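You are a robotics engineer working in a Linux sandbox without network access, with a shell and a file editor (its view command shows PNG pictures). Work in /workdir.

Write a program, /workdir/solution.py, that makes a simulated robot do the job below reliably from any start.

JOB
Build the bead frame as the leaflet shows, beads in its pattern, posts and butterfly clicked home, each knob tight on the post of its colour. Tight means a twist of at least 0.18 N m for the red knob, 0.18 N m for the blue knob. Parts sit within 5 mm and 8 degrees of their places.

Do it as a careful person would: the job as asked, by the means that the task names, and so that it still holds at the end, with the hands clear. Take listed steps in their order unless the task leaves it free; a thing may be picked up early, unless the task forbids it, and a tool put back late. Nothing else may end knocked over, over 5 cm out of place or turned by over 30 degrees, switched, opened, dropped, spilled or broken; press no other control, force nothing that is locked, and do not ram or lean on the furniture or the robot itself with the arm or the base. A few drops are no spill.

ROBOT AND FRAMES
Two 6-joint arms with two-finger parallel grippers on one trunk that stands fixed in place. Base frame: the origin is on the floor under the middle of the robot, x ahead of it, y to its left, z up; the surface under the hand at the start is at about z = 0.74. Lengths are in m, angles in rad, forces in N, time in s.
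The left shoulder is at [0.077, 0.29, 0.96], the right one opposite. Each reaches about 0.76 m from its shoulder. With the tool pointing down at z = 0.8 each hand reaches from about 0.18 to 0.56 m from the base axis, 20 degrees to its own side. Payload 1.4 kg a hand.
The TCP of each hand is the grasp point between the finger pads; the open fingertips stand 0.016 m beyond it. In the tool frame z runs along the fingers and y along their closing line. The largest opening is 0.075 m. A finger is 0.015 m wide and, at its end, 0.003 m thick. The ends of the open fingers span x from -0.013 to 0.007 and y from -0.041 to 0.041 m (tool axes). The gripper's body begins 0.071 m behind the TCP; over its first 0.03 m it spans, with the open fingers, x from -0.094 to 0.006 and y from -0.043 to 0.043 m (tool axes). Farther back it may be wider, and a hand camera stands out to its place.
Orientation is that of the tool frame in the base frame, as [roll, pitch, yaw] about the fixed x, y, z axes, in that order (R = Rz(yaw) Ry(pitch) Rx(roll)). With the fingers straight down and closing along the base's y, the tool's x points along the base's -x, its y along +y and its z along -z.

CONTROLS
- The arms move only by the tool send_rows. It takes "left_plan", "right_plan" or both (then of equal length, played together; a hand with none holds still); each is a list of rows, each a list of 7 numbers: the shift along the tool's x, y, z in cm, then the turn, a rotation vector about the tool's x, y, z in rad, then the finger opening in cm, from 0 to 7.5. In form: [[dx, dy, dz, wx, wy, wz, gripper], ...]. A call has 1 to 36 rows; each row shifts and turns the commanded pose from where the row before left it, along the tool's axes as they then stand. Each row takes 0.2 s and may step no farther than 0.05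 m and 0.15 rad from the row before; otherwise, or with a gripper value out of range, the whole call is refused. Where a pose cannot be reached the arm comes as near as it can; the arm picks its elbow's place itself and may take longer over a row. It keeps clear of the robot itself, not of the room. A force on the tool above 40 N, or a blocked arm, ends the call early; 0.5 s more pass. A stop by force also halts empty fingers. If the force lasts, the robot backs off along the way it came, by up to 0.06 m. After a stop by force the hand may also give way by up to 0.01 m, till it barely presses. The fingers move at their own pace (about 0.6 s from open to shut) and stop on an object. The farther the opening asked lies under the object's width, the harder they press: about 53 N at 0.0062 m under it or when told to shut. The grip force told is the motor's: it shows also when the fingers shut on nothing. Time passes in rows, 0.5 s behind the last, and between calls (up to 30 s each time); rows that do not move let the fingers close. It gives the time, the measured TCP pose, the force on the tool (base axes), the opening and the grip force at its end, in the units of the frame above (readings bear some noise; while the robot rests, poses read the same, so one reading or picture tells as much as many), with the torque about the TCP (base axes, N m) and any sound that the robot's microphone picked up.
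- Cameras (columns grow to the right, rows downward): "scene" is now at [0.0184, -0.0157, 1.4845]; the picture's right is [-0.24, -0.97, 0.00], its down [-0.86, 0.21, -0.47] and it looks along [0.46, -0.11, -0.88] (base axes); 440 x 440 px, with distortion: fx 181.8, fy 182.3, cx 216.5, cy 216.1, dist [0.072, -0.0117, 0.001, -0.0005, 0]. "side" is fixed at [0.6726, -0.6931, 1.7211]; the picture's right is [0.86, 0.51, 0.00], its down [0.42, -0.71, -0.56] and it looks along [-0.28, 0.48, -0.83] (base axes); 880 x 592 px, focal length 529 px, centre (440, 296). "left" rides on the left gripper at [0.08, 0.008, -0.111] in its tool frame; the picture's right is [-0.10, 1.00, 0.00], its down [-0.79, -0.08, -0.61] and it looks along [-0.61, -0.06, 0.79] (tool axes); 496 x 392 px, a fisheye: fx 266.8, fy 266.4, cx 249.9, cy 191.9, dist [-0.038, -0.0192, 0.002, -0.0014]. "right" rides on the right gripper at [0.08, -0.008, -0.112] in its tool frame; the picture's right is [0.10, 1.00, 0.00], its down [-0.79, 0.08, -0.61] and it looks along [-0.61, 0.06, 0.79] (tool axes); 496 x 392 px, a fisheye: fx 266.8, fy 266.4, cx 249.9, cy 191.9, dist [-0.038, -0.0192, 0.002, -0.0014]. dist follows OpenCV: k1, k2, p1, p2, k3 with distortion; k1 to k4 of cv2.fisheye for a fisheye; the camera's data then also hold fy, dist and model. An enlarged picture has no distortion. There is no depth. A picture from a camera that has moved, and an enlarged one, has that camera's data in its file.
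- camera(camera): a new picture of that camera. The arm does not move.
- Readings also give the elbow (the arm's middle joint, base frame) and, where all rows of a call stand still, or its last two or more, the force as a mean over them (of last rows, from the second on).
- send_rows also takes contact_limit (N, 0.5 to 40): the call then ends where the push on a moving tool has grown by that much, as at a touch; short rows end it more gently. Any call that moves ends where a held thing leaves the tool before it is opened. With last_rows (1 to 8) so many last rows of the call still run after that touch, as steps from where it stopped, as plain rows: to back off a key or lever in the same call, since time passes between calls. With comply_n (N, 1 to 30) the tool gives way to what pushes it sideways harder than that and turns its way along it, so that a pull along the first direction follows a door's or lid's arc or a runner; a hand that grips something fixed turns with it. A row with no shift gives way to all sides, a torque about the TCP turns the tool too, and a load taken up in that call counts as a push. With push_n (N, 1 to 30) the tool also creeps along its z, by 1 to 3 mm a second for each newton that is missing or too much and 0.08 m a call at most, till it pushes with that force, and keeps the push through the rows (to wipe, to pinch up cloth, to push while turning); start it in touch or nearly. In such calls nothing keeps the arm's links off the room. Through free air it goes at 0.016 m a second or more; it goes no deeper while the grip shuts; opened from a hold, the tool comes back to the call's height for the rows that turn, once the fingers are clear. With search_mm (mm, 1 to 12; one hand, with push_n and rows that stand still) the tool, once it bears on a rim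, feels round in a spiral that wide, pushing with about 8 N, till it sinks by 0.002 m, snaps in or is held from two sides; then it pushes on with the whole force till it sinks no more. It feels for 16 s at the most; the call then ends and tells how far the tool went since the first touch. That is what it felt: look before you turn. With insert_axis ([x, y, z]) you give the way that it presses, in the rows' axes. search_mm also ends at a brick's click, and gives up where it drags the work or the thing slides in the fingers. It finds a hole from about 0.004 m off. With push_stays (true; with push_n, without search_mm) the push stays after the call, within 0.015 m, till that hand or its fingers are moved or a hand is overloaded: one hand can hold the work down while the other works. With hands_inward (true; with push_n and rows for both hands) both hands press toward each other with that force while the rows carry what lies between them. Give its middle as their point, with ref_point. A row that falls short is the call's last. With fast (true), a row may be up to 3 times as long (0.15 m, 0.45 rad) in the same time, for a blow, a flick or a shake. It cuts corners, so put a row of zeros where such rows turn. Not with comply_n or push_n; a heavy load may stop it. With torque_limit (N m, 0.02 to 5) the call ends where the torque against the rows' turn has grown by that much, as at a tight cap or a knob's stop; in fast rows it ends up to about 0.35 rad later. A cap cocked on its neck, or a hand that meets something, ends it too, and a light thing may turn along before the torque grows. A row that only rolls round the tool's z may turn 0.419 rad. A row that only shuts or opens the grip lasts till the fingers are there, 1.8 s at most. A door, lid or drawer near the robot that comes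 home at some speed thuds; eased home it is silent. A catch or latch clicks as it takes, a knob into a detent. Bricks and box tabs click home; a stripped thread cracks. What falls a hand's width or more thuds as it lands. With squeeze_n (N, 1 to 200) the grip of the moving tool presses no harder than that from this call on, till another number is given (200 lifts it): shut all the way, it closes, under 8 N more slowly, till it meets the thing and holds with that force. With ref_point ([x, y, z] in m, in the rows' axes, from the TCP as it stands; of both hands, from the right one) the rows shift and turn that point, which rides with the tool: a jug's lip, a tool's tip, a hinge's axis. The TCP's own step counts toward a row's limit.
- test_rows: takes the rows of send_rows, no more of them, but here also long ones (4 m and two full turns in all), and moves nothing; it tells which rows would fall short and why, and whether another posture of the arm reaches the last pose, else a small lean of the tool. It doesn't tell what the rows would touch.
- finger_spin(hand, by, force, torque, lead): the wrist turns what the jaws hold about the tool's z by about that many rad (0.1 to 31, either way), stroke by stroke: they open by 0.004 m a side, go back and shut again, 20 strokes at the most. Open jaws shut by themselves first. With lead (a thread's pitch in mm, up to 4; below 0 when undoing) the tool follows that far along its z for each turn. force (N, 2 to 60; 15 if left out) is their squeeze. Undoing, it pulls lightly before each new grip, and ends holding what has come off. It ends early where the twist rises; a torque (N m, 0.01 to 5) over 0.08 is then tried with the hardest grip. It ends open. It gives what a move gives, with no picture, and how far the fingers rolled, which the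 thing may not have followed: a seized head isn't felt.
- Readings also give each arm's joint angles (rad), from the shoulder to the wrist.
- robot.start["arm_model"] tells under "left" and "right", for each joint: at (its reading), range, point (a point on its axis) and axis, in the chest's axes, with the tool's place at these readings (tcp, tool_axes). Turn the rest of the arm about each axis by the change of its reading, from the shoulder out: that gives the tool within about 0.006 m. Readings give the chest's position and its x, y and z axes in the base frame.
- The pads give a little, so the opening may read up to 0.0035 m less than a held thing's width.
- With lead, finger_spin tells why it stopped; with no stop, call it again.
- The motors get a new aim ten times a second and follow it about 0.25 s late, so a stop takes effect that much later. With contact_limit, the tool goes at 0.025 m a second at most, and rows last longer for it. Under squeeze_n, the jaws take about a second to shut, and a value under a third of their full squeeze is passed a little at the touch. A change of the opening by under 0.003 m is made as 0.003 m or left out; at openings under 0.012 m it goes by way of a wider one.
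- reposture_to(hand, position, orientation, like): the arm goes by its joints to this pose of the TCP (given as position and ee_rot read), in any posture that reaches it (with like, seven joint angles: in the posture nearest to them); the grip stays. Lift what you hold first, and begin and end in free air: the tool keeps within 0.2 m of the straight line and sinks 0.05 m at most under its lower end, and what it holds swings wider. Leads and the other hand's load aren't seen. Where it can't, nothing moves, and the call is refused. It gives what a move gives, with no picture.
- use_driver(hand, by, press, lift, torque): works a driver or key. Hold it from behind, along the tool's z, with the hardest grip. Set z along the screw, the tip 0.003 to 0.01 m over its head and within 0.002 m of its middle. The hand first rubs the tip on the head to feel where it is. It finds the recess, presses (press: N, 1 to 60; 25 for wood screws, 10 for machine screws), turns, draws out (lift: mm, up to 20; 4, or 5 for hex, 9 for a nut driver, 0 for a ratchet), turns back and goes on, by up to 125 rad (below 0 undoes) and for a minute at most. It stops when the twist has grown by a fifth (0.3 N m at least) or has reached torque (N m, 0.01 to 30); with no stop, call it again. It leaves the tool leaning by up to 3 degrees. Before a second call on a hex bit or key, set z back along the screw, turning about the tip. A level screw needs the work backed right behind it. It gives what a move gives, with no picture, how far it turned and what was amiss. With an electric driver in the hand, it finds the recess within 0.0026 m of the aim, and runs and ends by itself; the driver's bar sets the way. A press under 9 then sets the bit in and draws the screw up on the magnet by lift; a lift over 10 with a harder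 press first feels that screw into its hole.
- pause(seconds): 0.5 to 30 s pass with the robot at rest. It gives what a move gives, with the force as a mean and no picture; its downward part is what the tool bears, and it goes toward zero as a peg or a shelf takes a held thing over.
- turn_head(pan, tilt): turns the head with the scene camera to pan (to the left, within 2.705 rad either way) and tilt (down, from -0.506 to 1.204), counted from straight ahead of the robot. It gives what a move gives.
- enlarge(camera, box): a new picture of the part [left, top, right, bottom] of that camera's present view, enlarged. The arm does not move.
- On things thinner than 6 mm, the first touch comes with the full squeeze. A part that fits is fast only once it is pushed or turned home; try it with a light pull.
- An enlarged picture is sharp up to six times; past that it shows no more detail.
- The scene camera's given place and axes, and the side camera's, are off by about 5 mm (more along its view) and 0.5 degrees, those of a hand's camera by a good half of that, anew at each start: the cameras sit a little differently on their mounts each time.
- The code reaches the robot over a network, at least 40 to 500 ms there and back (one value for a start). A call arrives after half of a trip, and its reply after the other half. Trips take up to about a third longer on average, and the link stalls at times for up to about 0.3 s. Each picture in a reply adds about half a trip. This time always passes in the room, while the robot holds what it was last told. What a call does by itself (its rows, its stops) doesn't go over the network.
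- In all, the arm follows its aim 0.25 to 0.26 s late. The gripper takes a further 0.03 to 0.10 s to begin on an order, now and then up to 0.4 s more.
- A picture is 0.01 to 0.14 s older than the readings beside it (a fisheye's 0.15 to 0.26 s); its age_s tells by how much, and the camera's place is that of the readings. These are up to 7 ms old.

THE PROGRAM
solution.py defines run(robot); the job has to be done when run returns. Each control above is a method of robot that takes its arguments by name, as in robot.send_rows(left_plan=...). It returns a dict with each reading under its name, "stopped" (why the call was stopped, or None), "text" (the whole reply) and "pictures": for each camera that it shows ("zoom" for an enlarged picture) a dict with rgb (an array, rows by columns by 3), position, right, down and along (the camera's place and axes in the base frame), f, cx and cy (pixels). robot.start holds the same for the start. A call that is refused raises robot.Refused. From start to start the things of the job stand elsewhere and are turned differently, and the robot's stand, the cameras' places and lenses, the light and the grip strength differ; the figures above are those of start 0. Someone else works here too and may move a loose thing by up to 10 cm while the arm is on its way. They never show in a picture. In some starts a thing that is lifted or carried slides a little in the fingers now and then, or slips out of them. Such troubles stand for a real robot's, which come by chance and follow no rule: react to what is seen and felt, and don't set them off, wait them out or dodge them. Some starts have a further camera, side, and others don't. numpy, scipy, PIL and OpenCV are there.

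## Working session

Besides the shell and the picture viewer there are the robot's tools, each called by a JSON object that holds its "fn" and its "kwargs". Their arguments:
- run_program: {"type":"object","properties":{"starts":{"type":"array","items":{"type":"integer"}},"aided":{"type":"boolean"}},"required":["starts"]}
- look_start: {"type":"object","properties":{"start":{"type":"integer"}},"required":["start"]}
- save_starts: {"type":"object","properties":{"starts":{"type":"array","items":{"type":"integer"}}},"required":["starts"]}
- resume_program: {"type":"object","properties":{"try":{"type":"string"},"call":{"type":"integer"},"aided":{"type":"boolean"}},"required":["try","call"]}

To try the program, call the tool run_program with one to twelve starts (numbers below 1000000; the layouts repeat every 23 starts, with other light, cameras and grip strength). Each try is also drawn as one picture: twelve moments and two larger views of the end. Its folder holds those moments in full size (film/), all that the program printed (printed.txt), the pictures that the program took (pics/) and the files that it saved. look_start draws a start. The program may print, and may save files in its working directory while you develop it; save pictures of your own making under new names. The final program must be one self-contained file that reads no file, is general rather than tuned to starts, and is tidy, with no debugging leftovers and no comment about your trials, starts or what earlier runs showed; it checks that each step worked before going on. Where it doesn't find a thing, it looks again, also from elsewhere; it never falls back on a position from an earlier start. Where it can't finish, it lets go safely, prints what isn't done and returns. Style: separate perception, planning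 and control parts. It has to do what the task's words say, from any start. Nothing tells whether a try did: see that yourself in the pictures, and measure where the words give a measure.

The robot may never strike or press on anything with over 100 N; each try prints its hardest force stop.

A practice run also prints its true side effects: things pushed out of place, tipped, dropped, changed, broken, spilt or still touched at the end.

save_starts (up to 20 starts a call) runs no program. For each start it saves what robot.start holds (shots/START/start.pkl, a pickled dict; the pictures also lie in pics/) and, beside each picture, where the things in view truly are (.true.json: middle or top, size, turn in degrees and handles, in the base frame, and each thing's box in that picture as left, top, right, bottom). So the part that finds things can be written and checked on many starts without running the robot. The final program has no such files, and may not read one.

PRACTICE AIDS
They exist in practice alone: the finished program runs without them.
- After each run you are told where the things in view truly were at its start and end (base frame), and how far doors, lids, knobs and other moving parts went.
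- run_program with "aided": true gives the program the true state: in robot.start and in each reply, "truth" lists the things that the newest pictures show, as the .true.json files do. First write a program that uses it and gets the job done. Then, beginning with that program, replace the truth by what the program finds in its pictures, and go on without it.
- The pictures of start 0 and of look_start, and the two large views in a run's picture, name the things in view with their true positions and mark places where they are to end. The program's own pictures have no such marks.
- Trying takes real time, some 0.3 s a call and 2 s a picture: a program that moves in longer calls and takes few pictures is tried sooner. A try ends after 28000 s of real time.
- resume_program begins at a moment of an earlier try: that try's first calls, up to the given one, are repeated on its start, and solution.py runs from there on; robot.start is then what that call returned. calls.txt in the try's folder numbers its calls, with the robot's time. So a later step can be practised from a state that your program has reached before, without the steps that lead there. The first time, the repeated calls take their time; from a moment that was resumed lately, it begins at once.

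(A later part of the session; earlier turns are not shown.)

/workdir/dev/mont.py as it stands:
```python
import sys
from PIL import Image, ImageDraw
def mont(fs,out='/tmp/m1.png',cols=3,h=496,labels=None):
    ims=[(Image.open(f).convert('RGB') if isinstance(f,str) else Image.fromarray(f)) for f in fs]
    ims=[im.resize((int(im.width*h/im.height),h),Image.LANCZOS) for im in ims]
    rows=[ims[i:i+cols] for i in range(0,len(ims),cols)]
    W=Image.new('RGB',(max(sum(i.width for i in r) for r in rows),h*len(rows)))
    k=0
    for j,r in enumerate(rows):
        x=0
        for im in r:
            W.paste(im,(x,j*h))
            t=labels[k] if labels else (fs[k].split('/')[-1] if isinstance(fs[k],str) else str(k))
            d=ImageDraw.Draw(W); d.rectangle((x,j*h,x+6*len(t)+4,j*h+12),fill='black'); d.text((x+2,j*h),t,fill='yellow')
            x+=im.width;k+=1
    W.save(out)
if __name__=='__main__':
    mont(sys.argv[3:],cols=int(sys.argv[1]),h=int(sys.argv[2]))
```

```bash
cd /workdir; cat src/h_workshop.py
```

```text
# ======================================================================================
# The workshop: the looks and moves that every step is made of.
# ======================================================================================

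ASTRAY = 0.025                           # a thing found farther than this from where it was seen needs a new plan


def box_corners(low, high):
    return np.array(list(itertools.product(*zip(low, high))), float)


def corners_of(thing):
    return apply(thing.pose, np.vstack([solid.bounds for solid in thing.shape.solids]))


def stray(shape, a, b):
    """How far the shape's farthest point moves from one pose to the other."""
    return np.linalg.norm(apply(a, shape.corners) - apply(b, shape.corners), axis=1).max()


def nearest_twin(thing, pose):
    """The turn that leaves the thing looking the same and brings it nearest to the pose."""
    twins = thing.shape.twins
    if thing.shape.order > 4:
        twins = twins[::thing.shape.order]
        rest = inverse(thing.pose)[None] @ pose
        twins = np.array([twin @ turn(Z * heading(inverse(twin) @ rest[0])) for twin in twins])
    return min(twins, key=lambda twin: gap(thing.pose @ twin, pose)[1])


class Workshop:
    """Knows what is where on the table, and handles single things."""

    def __init__(self, robot):
        self.robot = robot
        self.arms = {hand: Arm(robot, hand) for hand in SIDES}
        self.models = {hand: arm.model for hand, arm in self.arms.items()}
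        self.cameras = Cameras(robot, self.arms)
        self.things, self.table, self.base, self.pattern, self.leaflet_seen = [], None, None, None, None
        self.margin = 0.035

    def others(self, *things):
        return [thing for thing in self.things if thing not in things]

    def loose(self, kind):
        return [thing for thing in self.things if thing.kind == kind and thing.seat is None]

    def stands_of(self, thing):
        return [stand for stand in self.loose("stand") if in_stand(thing) and overlaps(thing, [stand], 0.002)]

    def nearest_arm(self, point):
        return min(self.arms.values(), key=lambda arm: arm.model.reach(point))

    def room(self, arm, margin=None):
        things = self.others(arm.load.thing) if arm.load else self.things
        load = arm.load and (arm.load.thing, arm.load.pose)
        return Room(arm.model, things, max(arm.width, arm.opening), load, margin or self.margin)

    # ---- moving ----

    def go(self, arm, joints):
        """Moves to a posture by a roomy way; failing that, it first edges out of where it is, then takes a narrow way."""
        route = self.room(arm).path(arm.joints, joints)
        if route is None and self.back_away(arm, 0.0, self.margin):
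            route = self.room(arm).path(arm.joints, joints)
        for margin in (0.012, 0.005):
            route = self.room(arm, margin).path(arm.joints, joints) if route is None else route
        if route is None:
            raise Trouble(f"there is no clear way for the {arm.hand} arm")
        arm.follow(route)

    def travel(self, arm, joints):
        """Moves one arm through the open, with the other out of its way."""
        for other in self.arms.values():
            if other is not arm:
                self.park(other)
        self.go(arm, joints)

    def park(self, arm):
        """Takes the arm out of the head's view; a load stays over the table."""
        if arm.load:
            self.go(arm, WAITING)
        elif not arm.parked:
            self.go(arm, PARKED)

    def set_fingers(self, arm, opening):
        """Opens or shuts empty fingers, at a place where nothing is in their way."""
        rooms = [Room(arm.model, self.things, width) for width in np.linspace(arm.width, opening, 5)]
        if min(room.clearance(arm.joints[None])[0] for room in rooms) < 0.007:
            self.travel(arm, WAITING)
        arm.fingers(opening)

    def back_away(self, arm, least=0.01, roomy=ROOMY):
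        way = self.room(arm).way_out(arm.pose, least, roomy)
        if way is not None:
            arm.glide(way)
        return way is not None

    # ---- looking ----

    def view_from_above(self):
        for arm in self.arms.values():
            self.park(arm)
        tiles = [box_corners((x, y, TABLE), (x + 0.42, y + 0.42, TABLE)) for x in (0.1, 0.5) for y in (-1.0, -0.6, -0.2, 0.2)]
        return top_view([self.cameras.look("scene", tile, 0.01) for tile in tiles])

    def read_leaflet(self):
        tiles = [box_corners((0.6, y, TABLE), (0.8, y + 0.6, TABLE + 0.3)) for y in (-0.75, -0.2)]
        axes = LOOKING_DOWN @ turn(X * 50 * DEG)[:3, :3]
        pose, _ = find_leaflet(stitch([self.cameras.look("scene", tile) for tile in tiles], axes, 600, (450, 220), (850, 420)))
        halves = [apply(pose @ SHEET_POSE, box_corners((0, y, 0), (0, y + SHEET[0] / 2, SHEET[1]))) for y in (-SHEET[0] / 2, 0)]
        views = [self.cameras.look("scene", half, 0.02) for half in halves]
        return read_pattern(stitch(views, axes, 1000, (750, 350), (1400, 700)), pose)

    def survey(self):
        """Reads the leaflet, and finds the table and what lies on it."""
        for arm in self.arms.values():
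            if not arm.parked:
                arm.follow(np.array([arm.joints, np.r_[arm.joints[0], PARKED[1:]], PARKED]))
        for pan, tilt in ((0.0, 0.85), (0.25, 0.7), (-0.3, 0.7), HEAD):
            self.cameras.turn_head(pan, tilt)
            self.pattern, pose = self.read_leaflet()
            if self.pattern:
                break
        self.cameras.turn_head(*HEAD)
        top = self.view_from_above()
        self.table = find_table(top)
        self.leaflet_seen = level(pose)
        self.things = find_kit(top, [Thing("leaflet", self.leaflet_seen)], self.table)
        if not self.pattern or not self.loose("base"):
            raise Trouble("the leaflet's pattern or the base is not to be made out")
        self.base = self.loose("base")[0]

    def look_again(self):
        """Finds the frame anew, and the loose things that have left their places."""
        top, leaflet = self.view_from_above(), self.loose("leaflet")[0]
        correction = self.cameras.pose("scene") @ inverse(self.cameras.head)
        leaflet.pose = grounded(correction @ self.leaflet_seen, self.leaflet_seen, leaflet.shape, top.eye)
        held = [arm.load.thing for arm in self.arms.values() if arm.load]
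        built = [thing for thing in self.things if thing.seat is not None]
        kept = [thing for thing in self.others(self.base, *built)
                if thing is leaflet or thing in held or thing.faint and thing.sure or still_there(top, thing, self.others(thing))]
        if self.base not in held:
            pose = find_frame(top, self.frame_solids(built), self.base.pose, kept, self.table)
            if pose is None:
                raise Trouble("the frame is not to be found")
            self.set_base(pose)
        self.things = find_kit(top, kept + [self.base] + built, self.table, fallen=True)

    def take_stock(self):
        """Looks at the table anew, and searches for the parts that the head does not make out."""
        self.look_again()
        for kind, count in KIT.items():
            while len(self.loose(kind)) < count and (found := self.spot(kind, 0.2) or self.search(kind)):
                found.faint = True
                self.things.append(found)

    def spot(self, kind, least):
        """A further part of this kind that the head makes out with so much merit and a hand's camera confirms, or None."""
        hints = find_kind(self.view_from_above(), kind, 2, self.things, self.table, True, least)
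        return next((thing for thing in hints if self.make_sure(thing)), None)

    def search(self, kind):
        """A further part of this kind, or None. The hands' cameras look for it, first where the head sees least."""
        points, bodies = map_points(TABLE + 0.015)[::10, ::10].reshape(-1, 3), bodies_of(self.things)
        free = np.min([solid.distance(apply(inverse(pose), points)) for pose, solid in bodies], axis=0) > 0.01
        points = points[free & on_table(points, self.table) & (reaches(self.models, points).min(1) < 0.75)]
        unseen = np.where(hidden(self.cameras.pose("scene")[:3, 3], points, bodies + self.cameras.blinds("scene")), 1, 0.05)
        near = np.linalg.norm(points[:, None] - points, axis=2) < 0.12
        for _ in range(14):
            middle = np.argmax(near @ unseen)
            arm = self.nearest_arm(points[middle])
            sought = points[near[middle] & (unseen > 0.3 * unseen[near[middle]].max())]
            for joints in lookouts(self.room(arm), sought, self.things, 1, 0.35):
                if self.room(arm).path(arm.joints, joints) is not None:
                    self.travel(arm, joints)
                    view = self.cameras.look(arm.hand, sought, 0.1)
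                    if found := find_kind(view, kind, 1, self.things, self.table, fallen=True):
                        return found[0]
                    unseen[(sample(view.valid, view.pixels(points)) > 0.99) & ~hidden(view.eye, points, bodies + view.blinds)] *= 0.02
            unseen[near[middle]] *= 0.4
        return None

    def make_sure(self, thing):
        """Looks from near by how a thing lies; false if it is not to be seen there."""
        arm = self.nearest_arm(thing.centre)
        for _ in self.viewpoints(arm, thing, 2, here=False):
            view = self.cameras.look(arm.hand, corners_of(thing), 0.03)
            for found in find_kind(view, thing.kind, 1, self.others(thing), self.table, fallen=True):
                log('  made sure', thing.kind, round(lean(thing.pose) / DEG), round(lean(found.pose) / DEG), round(found.merit, 2), mm(np.r_[found.centre - thing.centre, 0, 0, 0]))
                thing.pose, thing.sure = found.pose, True
                return True
        return False

    def calibrate(self, count):
        """Shows the base to all cameras, to learn how the arms and the cameras truly stand."""
        base, calibration = self.base, self.cameras.calibration
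        others = bodies_of(self.others(base))
        for arm in self.arms.values():
            self.park(arm)
        overview = self.cameras.look("scene", corners_of(base), 0.02)
        first = fit_outline([overview], base.shape.solids, base.pose, spread(base.pose, [0.01] * 3, [0.03] * 3), others)
        if first.support < 0.5:
            raise Trouble("the base is not where it was seen")
        calibration.new_place(base.pose)
        calibration.add("scene", overview, first)

        def unmoved():
            again = self.cameras.look("scene", corners_of(base), 0.02)
            pose = again.pose @ inverse(overview.pose) @ first.pose
            fit = fit_outline([again], base.shape.solids, pose, spread(pose, [0.0003] * 3, [0.001] * 3), others, 2.0)
            log('  unmoved', round(fit.merit, 2), round(first.merit, 2), fit.seen)
            return fit.seen > 60 and fit.merit > 0.8 * first.merit

        for arm in self.arms.values():
            todo = lookouts(self.room(arm), apply(base.pose, base.shape.skin[::25]), self.others(base), count)
            while todo:
                joints = todo.pop(int(np.argmin([np.abs(joints - arm.joints).max() for joints in todo])))
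                if self.room(arm).path(arm.joints, joints) is None:
                    continue
                self.travel(arm, joints)
                view = self.cameras.look(arm.hand, corners_of(base), 0.04)
                if not unmoved():
                    self.park(arm)
                    if not unmoved():
                        raise Trouble("the base has been moved")
                doubt = spread(base.pose, [0.012] * 3, [0.05] * 3, pivot=view.eye)
                start = rough_match(view, base.shape.solids, base.pose, doubt, others)
                fit = fit_outline([view], base.shape.solids, base.pose, doubt, others, 16.0, start)
                if fit.support > 0.5:
                    calibration.add(arm.hand, view, fit)
                    base.pose = calibration.solve()

    def measure(self, name, solids, pose, others, doubts, turns=(0,), also=()):
        """Fits solids to a new view, within the first of the doubts that will do, and then to close-ups if it is coarse.

        also holds views from other cameras that count as well.
        """
        corners = apply(pose, np.vstack([solid.bounds for solid in solids]))
        view, best = self.cameras.look(name, corners, 0.014), None
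        for doubt in doubts:
            fit = locate([view, *also], solids, pose, doubt, others, turns)
            if best is None or fit.merit > (best[0].merit + 1) / 2 or fit.support > 0.5 > best[0].support:
                best = fit, doubt
            if best[0].merit > 0.85:
                break
        fit, doubt = best
        if fit.support < 0.5 or fit.seen < 15:
            return None
        if view.focal < 1.8 * self.cameras.lenses[name]["f"]:
            return self.refine(name, solids, pose, others, doubt, fit.pose, fit.pose, also)
        return fit.pose

    def refine(self, name, solids, pose, others, doubt, start, otherwise=None, also=()):
        """Fits solids to close-ups, beginning at start and, if that does not do, at the pose that the doubt is about."""
        views, fits = self.cameras.close_ups(name, [(start, solid) for solid in solids], others), []
        for begin in (start, pose):
            if views and not any(fit.merit > 0.85 for fit in fits):
                fits.append(fit_outline([*views, *also], solids, pose, doubt, others, 8.0, begin))
        best = max(fits, key=lambda fit: fit.merit, default=None)
        return best.pose if best and best.support > 0.55 else otherwise

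    def examine(self, name, thing, *doubts, also=()):
        """The thing's pose in a new view of the place where it should be, or None."""
        turns = np.array([0, 1, -1]) * 15 * DEG if "knob" in thing.kind else (0,)
        pose = self.measure(name, thing.shape.details, thing.pose, bodies_of(self.others(thing)), doubts, turns, also)
        return None if pose is None else pose @ nearest_twin(Thing(thing.kind, pose), thing.pose)

    def find_again(self, arm, thing):
        """Measures a resting thing with the hand's camera; false if it is not seen about where it was."""
        tilt = 0.05 if thing.kind in STAND_DEPTH else 0.01
        if thing.seat is None:
            foot = apply(thing.pose, thing.shape.corners)[:, 2].min()
            floors = [TABLE + STAND_TOP - STAND_DEPTH[thing.kind]] if in_stand(thing) else []
            floors += [] if self.stands_of(thing) and floors else [TABLE]
            thing.pose = raised(thing.pose, min((floor - foot for floor in floors), key=abs))
        pose = self.examine(arm.hand, thing, spread(thing.pose, (0.003, 0.003, 0.002), (0.006, 0.006, 0.06), pivot=thing.centre),
                            spread(thing.pose, (0.007, 0.007, 0.003), (tilt, tilt, 0.2), pivot=thing.centre))
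        if pose is not None:
            thing.pose = pose
        return pose is not None

    def viewpoints(self, arm, thing, count, here=True):
        """Pauses here where the arm is, and then at further places from which its camera sees the thing."""
        if here and not arm.parked:
            yield
        points = apply(thing.pose, thing.shape.skin[::len(thing.shape.skin) // 40 + 1])
        for joints in lookouts(self.room(arm), points, self.others(thing), count, 0.3):
            if self.room(arm).path(arm.joints, joints) is not None:
                self.travel(arm, joints)
                yield

    def check_load(self, arm, also=()):
        """Measures how the load sits between the fingers. It may have swung about the pads, or slid, mostly downward."""
        load, tool = arm.load, arm.pose
        axes = tool[:3, :3] @ spins(1, np.arctan2(-tool[2, 0], -tool[2, 2]))
        pose = self.examine(arm.hand, load.thing, *(
            spread(load.thing.pose, (aside, 0.001, down), (0.008, swing, 0.008), axes, tool[:3, 3]) for aside, down, swing in (
                (0.0015, 0.0015, 0.02), (0.0015, 0.002, 0.15), (0.003, 0.010, 0.05), (0.010, 0.015, 0.2))), also=also)
        if pose is not None:
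            load.thing.pose, load.pose = pose, inverse(arm.pose) @ pose
        return pose is not None

    def hangs(self, arm, stand, height):
        """Whether the stand is seen so far above the table rather than on it."""
        view = self.cameras.look(arm.hand, corners_of(stand), 0.02)
        others = [(arm.load.thing.pose, solid) for solid in arm.load.thing.shape.solids]
        resting, hanging = (locate([view], stand.shape.solids, pose, spread(pose, [0.003] * 3, [tilt] * 3, pivot=arm.pose[:3, 3]), others)
                            for pose, tilt in ((stand.pose, 0.01), (raised(stand.pose, height), 0.05)))
        return hanging.pose[2, 3] > TABLE + 0.012 and hanging.merit > max(0.55, resting.merit + 0.15)

    def head_views(self, thing):
        """A view of the thing from the head, set right by the top bar of the frame that it also shows; none if that is hidden."""
        bar = next((rail for rail in self.things if rail.kind == "rail" and rail.seat is not None), self.base)
        view = self.cameras.look("scene", np.vstack([corners_of(thing), corners_of(bar)]), 0.01)
        fit = fit_outline([view], bar.shape.details, bar.pose, spread(bar.pose, [0.003] * 3, [0.003] * 3), bodies_of(self.others(bar)))
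        log('  head view', mm(difference(fit.pose, bar.pose)), round(fit.support, 2), fit.seen)
        view.pose, view.play = bar.pose @ inverse(fit.pose) @ view.pose, 0.001 if thing.shape.tall else 0.0003
        return [view] if fit.support > 0.6 and fit.seen > 60 else []

    def watch_load(self, arm):
        """Measures with the head's camera where a long load is, at the height that the arm gives it."""
        load = arm.load
        pose = self.examine("scene", load.thing, spread(load.thing.pose, (0.003, 0.003, 0.0005), (0.003, 0.003, 0.02)))
        if pose is not None:
            load.thing.pose, load.pose = pose, inverse(arm.pose) @ pose
        return pose is not None

    def set_base(self, pose):
        self.base.pose = pose
        for thing in self.things:
            if thing.seat is not None:
                thing.pose = pose @ thing.seat

    def frame_solids(self, parts):
        return self.base.shape.solids + [Solid(apply(thing.seat, solid.corners), solid.colour)
                                         for thing in parts for solid in thing.shape.details]

    def check_frame(self, name, just_seen=False):
        """Measures the base, with the posts and the rail if they are on it."""
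        firm = [thing for thing in self.things if thing.seat is not None and thing.kind.endswith(("post", "rail"))]
        solids = self.frame_solids(firm)
        others, guess = bodies_of(self.others(self.base, *firm)), level(self.base.pose)
        doubt = spread(guess, (0.004, 0.004, 0.002), (0.006, 0.006, 0.015))
        pose = self.refine(name, solids, guess, others, doubt, self.base.pose) if just_seen else None
        if pose is None:
            pose = self.measure(name, solids, guess, others, [doubt])
        if pose is not None:
            self.set_base(pose)
        return pose is not None

    # ---- handling ----

    def grip(self, plan):
        """Comes up to the thing, looking twice whether it is still there, and shuts the fingers on it."""
        arm, thing, seen = self.arms[plan.hand], plan.thing, plan.thing.centre
        self.set_fingers(arm, opening_for(plan.width))
        room, tool = self.room(arm), thing.pose @ plan.grasp
        stops = [inverse(tool) @ stop for least in (0.065, 0.03) if (stop := room.way_out(tool, least)) is not None]
        if not stops:
            raise Trouble(f"there is no way in to the {thing.kind}")
        self.travel(arm, arm.model.solve(tool @ stops[0]))
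        found = self.find_again(arm, thing)
        if found and len(stops) > 1 and np.linalg.norm(thing.centre - seen) < ASTRAY:
            arm.creep(thing.pose @ plan.grasp @ stops[1])
            found = self.find_again(arm, thing)
        if not found or np.linalg.norm(thing.centre - seen) > ASTRAY:
            thing.failed_grasps.append(plan.grasp)
            thing.sure = found
            raise Trouble(f"the {thing.kind} is not where it was seen")
        tool = thing.pose @ plan.grasp
        arm.creep(*between(tool @ stops[-1], tool, 4))
        log('  gripping', mm(difference(arm.pose, tool)))
        if gap(arm.pose, tool)[0] < 0.007:
            arm.fingers(0)
        if abs(arm.width + 0.0015 - plan.width) > 0.005:
            thing.failed_grasps.append(plan.grasp)
            raise Trouble(f"the {arm.hand} hand has missed the {thing.kind}")
        return arm

    def take(self, plan):
        """Grips the thing and lifts it clear; if it sticks in its stand, both are set down again."""
        arm, thing = self.grip(plan), plan.thing
        tool, stands, middle = thing.pose @ plan.grasp, self.stands_of(thing), thing.centre
        lifted = raised(tool, lift_height(thing))
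        way = wriggle(tool, thing) if in_stand(thing) else between(tool, lifted, 4)[:-1]
        arm.load = Load(thing, inverse(plan.grasp), plan.width)
        arm.glide(*way, lifted)
        if gap(arm.pose, lifted)[0] > 0.008:
            arm.creep(lifted, lifted)
        if stands and self.hangs(arm, stands[0], (arm.pose - tool)[2, 3]):
            arm.glide(tool, step=0.006)
            thing.failed_grasps.append(plan.grasp)
            self.let_go(arm)
            raise Trouble(f"the {thing.kind} sticks in its stand")
        if stands and self.check_load(arm) and (slid := (arm.pose - tool)[2, 3] - (thing.centre - middle)[2]) > 0.004:
            log('SLID', slid)
            arm.glide(raised(lifted, slid))
        return arm

    def let_go(self, arm):
        """Opens the fingers a little and backs away."""
        arm.load = None
        arm.fingers(opening_for(arm.width, 0.0055))
        self.back_away(arm, 0.03)

    def put_down(self, arm, pose):
        self.travel(arm, arm.model.solve(raised(pose, 0.028) @ inverse(arm.load.pose)))
        self.check_load(arm)
        tool = pose @ inverse(arm.load.pose)
        lowest = min(apply(tool, solid.corners)[:, 2].min() for solid in gripper_solids(arm.width) + camera_solids(arm.hand))
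        tool = raised(tool, max(-0.002, TABLE + 0.001 - lowest))
        arm.creep(raised(tool, 0.018), raised(tool, 0.010))
        arm.glide(tool, step=0.005)
        log('  putting', mm(difference(arm.pose, tool)))
        if gap(arm.pose, tool)[0] > 0.015:
            raise Trouble(f"the {arm.hand} hand does not get down to the table")
        thing = arm.load.thing
        arm.relax()
        arm.fingers(opening_for(arm.load.width, 0.0015))
        self.robot.pause(seconds=1)
        self.let_go(arm)
        thing.pose, thing.faint = settled(thing.shape, pose), False
        if not any(self.find_again(arm, thing) for _ in self.viewpoints(arm, thing, 1)):
            thing.sure = False
            raise Trouble(f"the {thing.kind} has not stayed where it was put")

    def rake_into_reach(self, thing):
        """Rakes a thing over the table with the fingertips or a tall load; false if they cannot get there."""
        arm = self.nearest_arm(thing.centre)
        for _ in range(3):
            plan, seen = rake(arm.model, thing, self.others(thing, arm.load and arm.load.thing), arm.load), thing.centre
            if plan is None:
                return False
            tools, way = plan
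            if not arm.load:
                self.set_fingers(arm, 0)
            self.travel(arm, arm.model.solve(tools[0]))
            if not self.find_again(arm, thing):
                thing.sure = False
                raise Trouble(f"the {thing.kind} is not where it was seen")
            if np.linalg.norm(thing.centre - seen) < 0.004:
                break
        tools = frame(thing.centre - seen) @ tools
        log('  rake', thing.kind, thing.centre.round(3), round(np.arccos(-tools[0, 2, 2]) / DEG), apply(tools[0], Z * FINGERTIP) - thing.centre, way)
        arm.creep(*tools[1:])
        thing.pose = frame(way) @ thing.pose
        if not self.find_again(arm, thing):
            raise Trouble(f"the {thing.kind} has not come along")
        return True

    def recover(self):
        """Gets the hands clear after a mishap, and looks at the table anew."""
        for arm in self.arms.values():
            if arm.load and arm.width < arm.load.width - 0.008:
                self.things.remove(arm.load.thing)
                arm.load = None
            if not arm.parked:
                if not arm.load and arm.opening == 0:
                    arm.fingers(opening_for(arm.width, 0.006))
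                self.back_away(arm, 0.0)
        self.look_again()
```

```bash
cd /workdir; ls runs/048_start171 | grep "^.1[12]" | tr '\n' ' '; echo; sed -n '1200,1220p' runs/048_start171/calls.txt | cut -c1-260; echo; awk -F'[][ ]' '$2>=1200 && $2<=1220' runs/048_start171/trace.txt | cut -c1-330; ls runs/048_start171/pics | awk -F_ '$1>=1186 && $1<=1290' | tr '\n' ' '
```

```text
f1132_redknob.jpg f1169_base.jpg f1172_redknob.jpg f1175_blueknob.jpg f1177_blueknob.jpg f1186_blueknob.jpg f1187_base.jpg f1211_blueknob.jpg f1218_blueknob.jpg f1228_base.jpg f1240_blueknob.jpg f1250_base.jpg f1276_base.jpg f1297_base.jpg r1171_base.jpg r1189_base.jpg r1194_base.jpg r1198_base.jpg r1202_base.jpg t1228_top.jpg t1250_top.jpg t1276_top.jpg t1297_top.jpg 
1200 1396.9 s enlarge
1201 1397.1 s enlarge
1202 1397.3 s enlarge
1203 1399.9 s send_rows
1204 1401.3 s send_rows
1205 1418.2 s send_rows
1206 1419.6 s send_rows
1207 1427.1 s send_rows
1208 1428.1 s send_rows
1209 1435.7 s send_rows
1210 1435.8 s enlarge
1211 1436.0 s enlarge
1212 1437.9 s send_rows
1213 1438.9 s send_rows
1214 1447.0 s send_rows
1215 1447.8 s send_rows
1216 1455.7 s send_rows
1217 1455.8 s enlarge
1218 1456.0 s enlarge
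1219 1458.3 s send_rows
1220 1463.9 s send_rows

[1203] right at [ 0.2803 -0.4787  0.9839] read-cmd (-0.3 0.6 -8.7 | -0.4 -0.3 -0.2) trim (0.5 -0.8 -1.2 | 0.3 0.1 0.3) F [1.1, -0.3, 10.8] M [0.17, 0.14, -0.03] w 0.0314 PUSH 
[1204] right at [ 0.2802 -0.4789  0.9841] read-cmd (-0.4 0.4 0.2 | -0.6 -0.2 -0.3) trim (0.5 -0.8 0.0 | 0.3 0.1 0.3) F [1.1, -0.6, 9.4] M [0.2, 0.19, -0.04] w 0.0314 PUSH 
[1205] right at [ 0.2805 -0.4779  0.9824] read-cmd (-0.1 1.4 -1.7 | -2.9 0.8 -1.5) trim (0.5 -0.8 0.0 | 0.3 0.1 0.3) F [-3.9, 2.7, 10.3] M [0.03, 0.24, 0.03] w 0.0314 PUSH 
[1206] right at [ 0.2805 -0.478   0.9828] read-cmd (0.0 -0.1 0.4 | 0.0 0.1 0.5) trim (0.0 0.0 0.0 | 0.0 0.0 0.0) F [-2.1, 0.9, 7.6] M [-0.02, 0.22, -0.08] w 0.0314 PUSH 
[1207] right at [ 0.2773 -0.4756  0.9835] read-cmd (5.6 7.8 5.0 | 2.6 -2.0 1.7) trim (0.0 0.0 0.0 | 0.0 0.0 0.0) F [2.1, -3.8, 4.8] M [0.0, 0.1, 0.08] w 0.0314 PUSH 
[1208] right at [ 0.2764 -0.4758  0.9824] read-cmd (4.7 7.7 -1.1 | 2.7 -1.6 1.5) trim (0.0 0.0 0.0 | 0.0 0.0 0.0) F [-0.2, -1.0, 1.5] M [0.01, -0.07, 0.08] w 0.0504  
[1209] right at [ 0.2752 -0.4646  0.9763] read-cmd (-4.8 13.4 -2.9 | 4.1 0.6 0.3) trim (0.0 0.0 0.0 | 0.0 0.0 0.0) F [1.7, 0.8, 1.2] M [0.06, -0.03, -0.11] w 0.0506  
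[1212] right at [ 0.2673 -0.4636  0.977 ] read-cmd (1.9 9.2 -2.9 | 3.2 -0.8 1.2) trim (0.0 0.0 0.0 | 0.0 0.0 0.0) F [3.6, -2.0, 2.6] M [0.05, 0.03, -0.04] w 0.0504  
[1213] right at [ 0.2662 -0.4621  0.9773] read-cmd (0.8 10.7 -2.6 | 3.2 -0.6 1.0) trim (-1.0 -8.4 1.6 | -3.0 0.8 -0.7) F [0.9, -1.1, -0.2] M [0.06, -0.03, -0.01] w 0.0336  
[1214] right at [ 0.2615 -0.4699  0.976 ] read-cmd (5.9 17.1 -4.4 | 5.0 -2.4 3.0) trim (-1.0 -8.4 1.6 | -3.0 0.8 -0.7) F [1.4, -0.8, 4.4] M [-0.09, 0.01, 0.12] w 0.0336 PUSH 
[1215] right at [ 0.259  -0.4769  0.9737] read-cmd (3.4 10.1 -2.3 | 3.4 -1.1 1.6) trim (-1.0 -8.4 0.0 | -3.0 0.8 -0.7) F [-0.7, 0.6, 0.4] M [0.08, -0.02, 0.03] w 0.0496  
[1216] right at [ 0.267  -0.4732  0.9772] read-cmd (2.6 8.0 -2.8 | 3.0 -1.1 1.0) trim (-1.0 -8.4 0.0 | -3.0 0.8 -0.7) F [-1.5, 1.7, -2.6] M [-0.05, -0.02, -0.08] w 0.0496  
[1219] right at [ 0.2693 -0.4766  1.0111] read-cmd (3.0 6.0 -2.4 | 2.7 -1.1 1.0) trim (-1.0 -8.4 0.0 | -3.0 0.8 -0.7) F [-2.2, 3.0, -2.7] M [0.02, 0.0, 0.01] w 0.0496  
[1220] right at [ 0.0213 -0.5479  1.0274] read-cmd (-0.4 -1.9 0.1 | -0.1 0.1 0.6) trim (0.0 0.0 0.0 | 0.0 0.0 0.0) F [0.8, 2.4, -3.3] M [-0.02, 0.08, 0.05] w 0.0496  
1186_zoom.json 1186_zoom.png 1187_zoom.json 1187_zoom.png 1224_zoom.json 1224_zoom.png 1225_zoom.json 1225_zoom.png 1226_zoom.json 1226_zoom.png 1227_zoom.json 1227_zoom.png 1230_zoom.json 1230_zoom.png 1232_zoom.json 1232_zoom.png 1240_zoom.json 1240_zoom.png 1241_zoom.json 1241_zoom.png 1242_zoom.json 1242_zoom.png 1243_zoom.json 1243_zoom.png 1244_zoom.json 1244_zoom.png 1247_zoom.json 1247_zoom.png 1248_zoom.json 1248_zoom.png 1249_zoom.json 1249_zoom.png 1251_zoom.json 1251_zoom.png 1252_zoom.json 1252_zoom.png 1253_zoom.json 1253_zoom.png 1255_zoom.json 1255_zoom.png 1256_zoom.json 1256_zoom.png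 1257_zoom.json 1257_zoom.png 1266_zoom.json 1266_zoom.png 1267_zoom.json 1267_zoom.png 1273_zoom.json 1273_zoom.png 1274_zoom.json 1274_zoom.png 1277_zoom.json 1277_zoom.png 1278_zoom.json 1278_zoom.png 1279_zoom.json 1279_zoom.png 1280_zoom.json 1280_zoom.png 1281_zoom.json 1281_zoom.png 1282_zoom.json 1282_zoom.png 1283_zoom.json 1283_zoom.png 1284_zoom.json 1284_zoom.png 1285_zoom.json 1285_zoom.png 1286_zoom.json 1286_zoom.png 1287_zoom.json 1287_zoom.png 1288_zoom.json 1288_zoom.png 1289_zoom.json 1289_zoom.png 1290_zoom.json 1290_zoom.png 
```

```bash
cd /workdir; R=runs/048_start171; python3 dev/mont.py 3 420 $R/f1186_blueknob.jpg $R/f1187_base.jpg $R/r1202_base.jpg $R/f1211_blueknob.jpg $R/f1218_blueknob.jpg $R/f1240_blueknob.jpg; cat src/g_control.py
```

```text
# ======================================================================================
# Control: the arms and the cameras.
# ======================================================================================

class Trouble(Exception):
    """A step went wrong in a way that a new look may mend."""


def read_pose(reply, hand):
    return frame(reply[hand + "_position"], Rotation.from_euler("xyz", reply[hand + "_ee_rot"]).as_matrix())


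class Arm:
    """One arm. Its methods take true poses; the commands are given in terms of the readings."""

    def __init__(self, robot, hand):
        self.robot, self.hand, self.load = robot, hand, None
        self.note(robot.start)
        self.model = ArmModel(hand, inverse(self.reading) @ given_pose(robot.start["pictures"][hand]))
        self.opening, self.snaps = WIDEST, 0
        self.start_afresh()

    def start_afresh(self):
        """Takes the command to be where the arm is, without trim for friction or bracing for a push."""
        self.command, self.trim, self.bracing = self.reading, np.zeros(6), np.eye(4)

    def note(self, reply):
        self.reading, self.width = read_pose(reply, self.hand), reply[self.hand + "_width"]
        if self.load:
            self.load.thing.pose = self.pose @ self.load.pose

    @property
    def joints(self):
        return self.model.true_joints(solve_joints(self.hand, self.reading))

    @property
    def pose(self):
        return self.model.tool(self.joints)

    @property
    def parked(self):
        return np.abs(self.joints - PARKED).max() < 0.15

    @property
    def downward(self):
        """The direction in the readings that truly leads straight down."""
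        high, low = self.model.reading(self.model.solve(np.array([self.pose, raised(self.pose, -0.005)])))
        return unit(low[:3, 3] - high[:3, 3])

    def at(self, thing):
        return np.linalg.norm(self.pose[:3, 3] - thing.centre) < 0.03

    def rows_through(self, commands):
        steps = [inverse(a) @ b for a, b in zip(commands, commands[1:])]
        return {self.hand + "_plan": [[float(v) for v in (*step[:3, 3] * 100, *rotation_vector(step[:3, :3]), self.opening * 100)]
                                      for step in steps]}

    def finish(self, reply, options):
        """Takes in a reply; where the robot went its own way, later rows start from where it is."""
        self.note(reply)
        self.snaps += "snap" in reply["text"]
        if "push_n" in options:
            self.command = frame(self.downward * (self.command[2, 3] - self.reading[2, 3])) @ self.command
            self.trim[2] = 0
        if reply["stopped"] or "search_mm" in options or gap(self.reading, self.command)[0] > 0.04:
            self.start_afresh()
        if self.load and self.opening == 0 and self.width < self.load.width - 0.008:
            raise Trouble(f"the {self.load.thing.kind} has slipped out of the {self.hand} hand")

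    def send(self, commands, **options):
        for first in range(0, len(commands), 36):
            part = [self.command, *commands[first:first + 36]]
            reply = self.robot.send_rows(**self.rows_through(part), **options)
            self.command = part[-1]
            self.finish(reply, options)
            if reply["stopped"]:
                break
        return reply

    def commands_along(self, route):
        """A command for each row of a move through postures, slowing down at each of them."""
        commands = []
        for a, b in zip(route, route[1:]):
            fine = np.linspace(0, 1, 40)
            tools = forward(self.hand, a + (b - a) * fine[:, None])[0]
            turns = np.linalg.norm(rotation_vector(np.swapaxes(tools[:-1, :3, :3], 1, 2) @ tools[1:, :3, :3]), axis=1)
            rows = np.maximum(np.linalg.norm(np.diff(tools[:, :3, 3], axis=0), axis=1) / 0.04, turns / 0.125)
            rows = np.r_[0, np.cumsum(np.maximum(rows, np.abs(b - a).max() / 39 / 0.2))] + 1e-9 * fine
            count = int(rows[-1] + 2.2)
            speeds = np.minimum(1, np.minimum(np.arange(count), np.arange(count)[::-1]) * 0.5 + 0.4)
            shares = np.interp(np.cumsum(speeds) / speeds.sum() * rows[-1], rows, fine)
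            commands += list(self.model.reading(a + (b - a) * shares[:, None]))
        return commands

    def follow(self, route):
        self.start_afresh()
        reply = self.send(self.commands_along(route))
        if reply["stopped"] or gap(self.pose, self.model.tool(route[-1]))[0] > 0.04:
            raise Trouble(f"the {self.hand} arm was held up on its way")

    def glide(self, *poses, step=0.014, swing=0.08, **options):
        """Moves in straight lines through the poses."""
        commands, last = [], self.command
        for pose in poses:
            joints = self.model.solve(pose)
            if self.model.slack(joints) < -0.12:
                raise Trouble(f"a pose is out of the {self.hand} arm's reach")
            command = nudged(self.model.reading(joints), self.trim)
            distance, angle = gap(command, last)
            commands += list(between(last, command, int(max(distance / step, angle / swing)) + 1))
            last = command
        return self.send(commands, **options)

    def creep(self, *poses):
        """Moves through poses one call at a time, making up for friction and load from what the readings show."""
        for pose in poses:
            self.glide(pose)
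            limit = np.repeat((0.03, 0.08), 3)
            miss = difference(pose, self.pose)
            self.trim = np.clip(self.trim + miss * np.where(np.abs(miss) > 0.1 * limit, 0.9, 0.6), -limit, limit)

    def relax(self):
        """Takes the load off whatever the hand bears on."""
        self.trim = np.zeros(6)
        self.glide(self.pose)

    def fingers(self, opening):
        self.opening = opening
        return self.send([self.command])

    def pushing(self, force):
        """The options for a push straight down with this force."""
        return {"push_n": force, "insert_axis": [float(v) for v in self.downward @ (self.command @ self.bracing)[:3, :3]]}

    def press(self, force, search=None, rows=5):
        """Pushes straight down, feeling round for a hole if search (mm) is given."""
        return self.send([self.command] * rows, **self.pushing(force), **({"search_mm": search} if search else {}))

    def brace(self, force):
        """Winds each soft joint up by as much as it gives under this downward push, so that the push stays straight."""
        joints = solve_joints(self.hand, self.reading)
        wound = forward(self.hand, joints - force * joint_effects(self.hand, joints)[:, 2] / STIFFNESS)[0]
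        before, self.bracing = self.bracing, inverse(self.reading) @ wound
        rows = self.rows_through([before, *between(before, self.bracing, 3 + int(gap(before, self.bracing)[0] / 0.015))])
        self.finish(self.robot.send_rows(**rows), {})


class Cameras:
    def __init__(self, robot, arms):
        self.robot, self.arms = robot, arms
        self.lenses = {name: robot.start["pictures"][name] for name in GREY_PATCH}
        self.gains = {name: white_balance(name, picture) for name, picture in self.lenses.items()}
        self.calibration = Calibration({hand: arm.model for hand, arm in arms.items()})
        self.head = given_pose(self.lenses["scene"])

    def turn_head(self, pan, tilt):
        self.robot.turn_head(pan=pan, tilt=tilt)
        self.head = given_pose(self.robot.camera(camera="scene")["pictures"]["scene"])

    def pose(self, name):
        reading = self.head if name == "scene" else solve_joints(name, self.arms[name].reading)
        return self.calibration.camera_pose(name, reading)

    def blinds(self, name):
        """The robot's own bodies that may hide things from this camera."""
        if name in self.arms:
            return [(self.arms[name].pose, solid) for solid in gripper_solids(self.arms[name].width)]
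        return [body for arm in self.arms.values() for body in arm_bodies(arm.model, arm.joints, arm.width)]

    def close_ups(self, name, bodies, others, most=4):
        """Sharp views that together show most of the visible outline of the bodies."""
        lens, arm, blinds = self.lenses[name], self.arms.get(name), self.blinds(name)
        points = outline(blank_view(self.pose(name), blinds), bodies, others + blinds)[0]
        pixels = lens_pixels(lens, apply(inverse(self.pose(name)), points))
        left = ((pixels > 5) & (pixels < np.array(lens["rgb"].shape[1::-1]) - 5)).all(1)
        tiles, views = np.abs(pixels[:, None] - pixels).max(2) < (75 if arm else 40), []
        while len(views) < most and left.sum() > 8 and (tiles & left).sum(1).max() > 8:
            tile = tiles[np.argmax((tiles & left).sum(1))] & left
            views.append(self.look(name, points[tile], 0.006))
            left &= ~tile
        return views

    def look(self, name, points, pad=0.0):
        """An enlarged view of the points, with pad metres to spare around them."""
        lens, local = self.lenses[name], apply(inverse(self.pose(name)), points)
        size = np.array(lens["rgb"].shape[1::-1])
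        pixels = np.clip(lens_pixels(lens, local), 0, size)
        half = np.ptp(pixels, axis=0).max() / 2 + pad * lens["f"] / np.linalg.norm(local, axis=1).mean()
        half = int(np.clip(half, size.max() / 12 + 1, size.min() / 2))
        middle = np.clip((pixels.min(0) + pixels.max(0)) / 2, half, size - half).astype(int)
        for _ in range(3):
            picture = self.robot.enlarge(camera=name, box=[int(v) for v in (*middle - half, *middle + half)])["pictures"]["zoom"]
            reading = given_pose(picture)
            if name == "scene":
                break
            arm = self.arms[name]
            before, arm.reading = arm.reading, reading @ inverse(arm.model.given_mount)
            reading = solve_joints(name, arm.reading)
            if gap(before, arm.reading)[0] < 0.0005:
                break
        view = View(picture["rgb"] * self.gains[name], picture["f"], (picture["cx"] - 0.5, picture["cy"] - 0.5),
                    self.calibration.camera_pose(name, reading), self.blinds(name))
        view.reading = reading
        return view
```

View /tmp/m1.png

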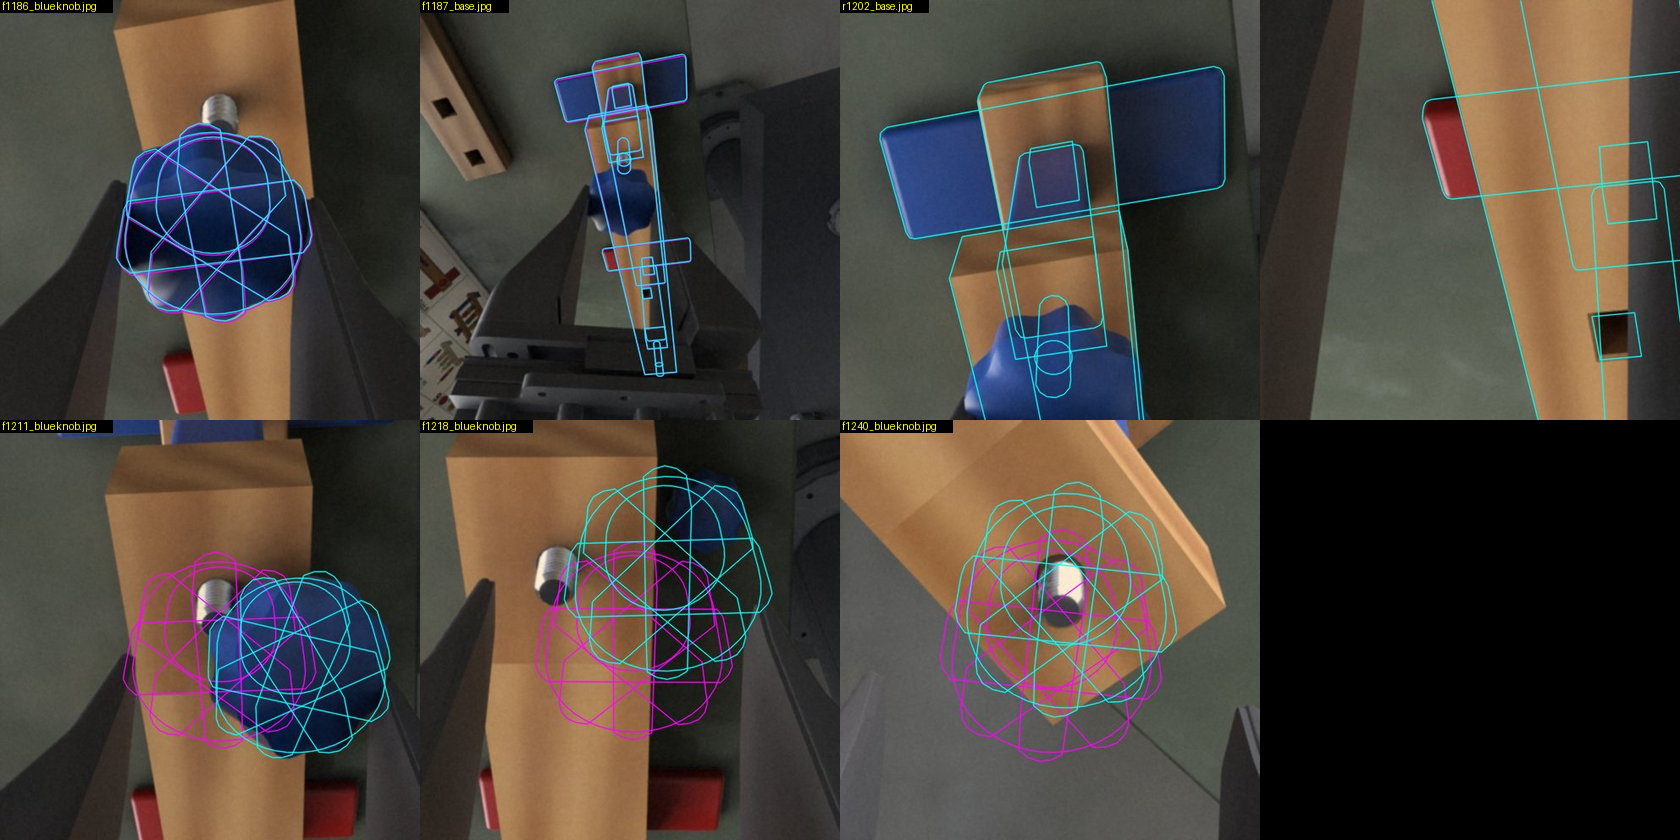

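```bash
cd /workdir; grep -n -i "knob\|stud" src/b_parts.py src/f_planning.py | cut -c1-230; sed -n '/^class Step/,/^def building_sites/p' src/f_planning.py; sed -n '/^def about_knob/,/^def [a-z_]*(.*[^b]$/p' src/f_planning.py | head -50
```

```text
src/b_parts.py:8:TENON, POST_TOP, STUD_TOP, RAIL_HEIGHT, KNOB_HEIGHT, PEG = 0.022, 0.149, 0.189, 0.028, 0.021, 0.010
src/b_parts.py:63:              turned([(0.004, POST_TOP), (0.004, STUD_TOP)], sides=12)]
src/b_parts.py:69:def knob_shape(colour):
src/b_parts.py:70:    heights = (0.0076, KNOB_HEIGHT)
src/b_parts.py:119:        shapes[colour + " knob"] = knob_shape(colour)
src/b_parts.py:125:       "cube": 3, "drum": 3, "ball": 3, "red knob": 1, "blue knob": 1}
src/f_planning.py:305:KNOB_REACH = 0.355                       # from the shoulder, for a hand that points straight down on a knob
src/f_planning.py:331:    steps += [Step("rail", 0, RAIL_SEAT, STUD_TOP - POST_TOP)]
src/f_planning.py:332:    steps += [Step(colour + " knob", x, RAIL_SEAT + RAIL_HEIGHT, STUD_TOP - POST_TOP - RAIL_HEIGHT, 0.0075, slant=3 * DEG)
src/f_planning.py:342:KNOB_GRASP = frame(Z * 0.022, DOWN)
src/f_planning.py:345:def about_knob(knob, yaws):
src/f_planning.py:346:    """Tool poses that hold the knob from above at these yaws."""
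src/f_planning.py:347:    return np.array([flat(*knob.pose[:2, 3], yaw, knob.pose[2, 3]) @ KNOB_GRASP for yaw in yaws])
src/f_planning.py:350:def stroke(model, knob, tool, way):
src/f_planning.py:351:    """Tool poses about the knob, from the tool's yaw to the end of the wrist's range; way is -1 for clockwise."""
src/f_planning.py:352:    poses = about_knob(knob, heading(tool @ inverse(KNOB_GRASP)) + way * np.arange(0, 4.6, 0.06))
src/f_planning.py:416:        if thing.kind not in ("stand", "leaflet") and "knob" not in thing.kind:
src/f_planning.py:419:    costs[(edge < 0.012) | (in_way & fixed).any(1) | (posts.min(2).max(1) > KNOB_REACH) | (posts.min((1, 2)) < 0.22)] = np.inf
src/f_planning.py:458:    beyond = 100 * (target - KNOB_REACH) if goal.slant < 0.1 else 10 * (target - 0.47)
class Step:
    """One part to build in, with its seat on the base.

    depth: how far it goes down from its first touch. short: how far above its seat a light push leaves it.
    slide and slant are those of its goal.
    """

    def __init__(self, kind, x, z, depth, short=0.0, slide=0.0, slant=70 * DEG):
        self.kind, self.seat, self.depth, self.short = kind, shift(x, 0, z), depth, short
        self.slide, self.slant, self.clicks = slide, slant, kind.endswith(("post", "butterfly"))
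        self.part, self.clicked, self.setbacks = None, False, 0

    def goal(self, base):
        return Goal(base @ self.seat @ SHAPES[self.kind].twins, self.depth + HOVER, self.slide, self.slant)


def building_steps(pattern):
    """The leaflet's steps in their order."""
    steps = [Step("rod", x, BASE_TOP - ROD_DEPTH, ROD_DEPTH) for x in ROD_PLACES]
    for layer, kinds in enumerate(pattern):
        z = BASE_TOP + layer * BEAD_HEIGHT
        steps += [Step(kind, x, z, ROD_TOP - z, slide=ROD_TOP - z - 0.025) for kind, x in zip(kinds, ROD_PLACES)]
    steps += [Step(colour + " post", x, BASE_TOP - TENON, TENON, 0.001) for colour, x in POST_PLACES.items()]
    steps += [Step("rail", 0, RAIL_SEAT, STUD_TOP - POST_TOP)]
    steps += [Step(colour + " knob", x, RAIL_SEAT + RAIL_HEIGHT, STUD_TOP - POST_TOP - RAIL_HEIGHT, 0.0075, slant=3 * DEG)
              for colour, x in POST_PLACES.items()]
    return steps + [Step("butterfly", 0, RAIL_SEAT + RAIL_HEIGHT - PEG, PEG, 0.001, slant=33 * DEG)]


def frame_before(step, steps, site):
    """The parts that stand on the site when the step's turn comes."""
    return [Thing("base", site)] + [Thing(done.kind, site @ done.seat) for done in steps[:steps.index(step)]]


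KNOB_GRASP = frame(Z * 0.022, DOWN)


def about_knob(knob, yaws):
    """Tool poses that hold the knob from above at these yaws."""
    return np.array([flat(*knob.pose[:2, 3], yaw, knob.pose[2, 3]) @ KNOB_GRASP for yaw in yaws])


def stroke(model, knob, tool, way):
    """Tool poses about the knob, from the tool's yaw to the end of the wrist's range; way is -1 for clockwise."""
    poses = about_knob(knob, heading(tool @ inverse(KNOB_GRASP)) + way * np.arange(0, 4.6, 0.06))
    joints = model.solve(poses)
    roll = joints[:, 5] * np.sign(np.median(np.diff(joints[:, 5])))
    others = model.slack(np.c_[joints[:, :5], np.zeros(len(joints))])
    return poses[:max(1, int(np.cumprod((roll < JOINT_RANGE[5, 1] - 0.2) & (others > 0.03)).sum()))]


def reaches(models, points):
    """The level distances of points from the left and the right shoulder."""
    return np.stack([model.reach(points) for model in models.values()], -1)


class Floor:
    """A map of how far each cell of the table is from each thing, and from the table's edge."""

    def __init__(self, things, table):
        self.things, self.table = things, table
        self.distances = [self.distance_map(thing) for thing in things]

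    @staticmethod
    def cells(points):
        return (points[..., :2] - MAP_CORNER) / CELL

    def distance_map(self, thing):
        free = np.ones(MAP_SIZE[::-1], np.float32)
        for pose, solid in thing.bodies():
            hull = cv2.convexHull(self.cells(apply(pose, solid.corners)).astype(np.float32))
            paint(MAP_SIZE, hull[:, 0], 0, free)
        return cv2.distanceTransform(free.astype(np.uint8), cv2.DIST_L2, 5) * CELL

    @staticmethod
    def footprints(shape, poses):
        sparse = shape.skin[np.unique(np.round(apply(poses[0], shape.skin)[:, :2] / 0.012), axis=0, return_index=True)[1]]
        return apply(poses, sparse)[..., :2]

    def distances_to(self, shape, poses):
        """For each pose of the shape, its distance from each thing."""
        cells = np.round(self.cells(self.footprints(shape, poses))).astype(int)
        column, row = np.moveaxis(np.clip(cells, 0, np.array(MAP_SIZE) - 1), -1, 0)
        return np.array([distance[row, column].min(1) for distance in self.distances]).T

    def room(self, shape, poses):
        """For each pose of the shape: its distance from each thing, and from the table's edge."""
        points = self.footprints(shape, poses)
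        return self.distances_to(shape, poses), np.minimum(points - self.table[0], self.table[1] - points).min((1, 2))


def building_sites(models, base, things, table):
def about_knob(knob, yaws):
    """Tool poses that hold the knob from above at these yaws."""
    return np.array([flat(*knob.pose[:2, 3], yaw, knob.pose[2, 3]) @ KNOB_GRASP for yaw in yaws])


def stroke(model, knob, tool, way):
```

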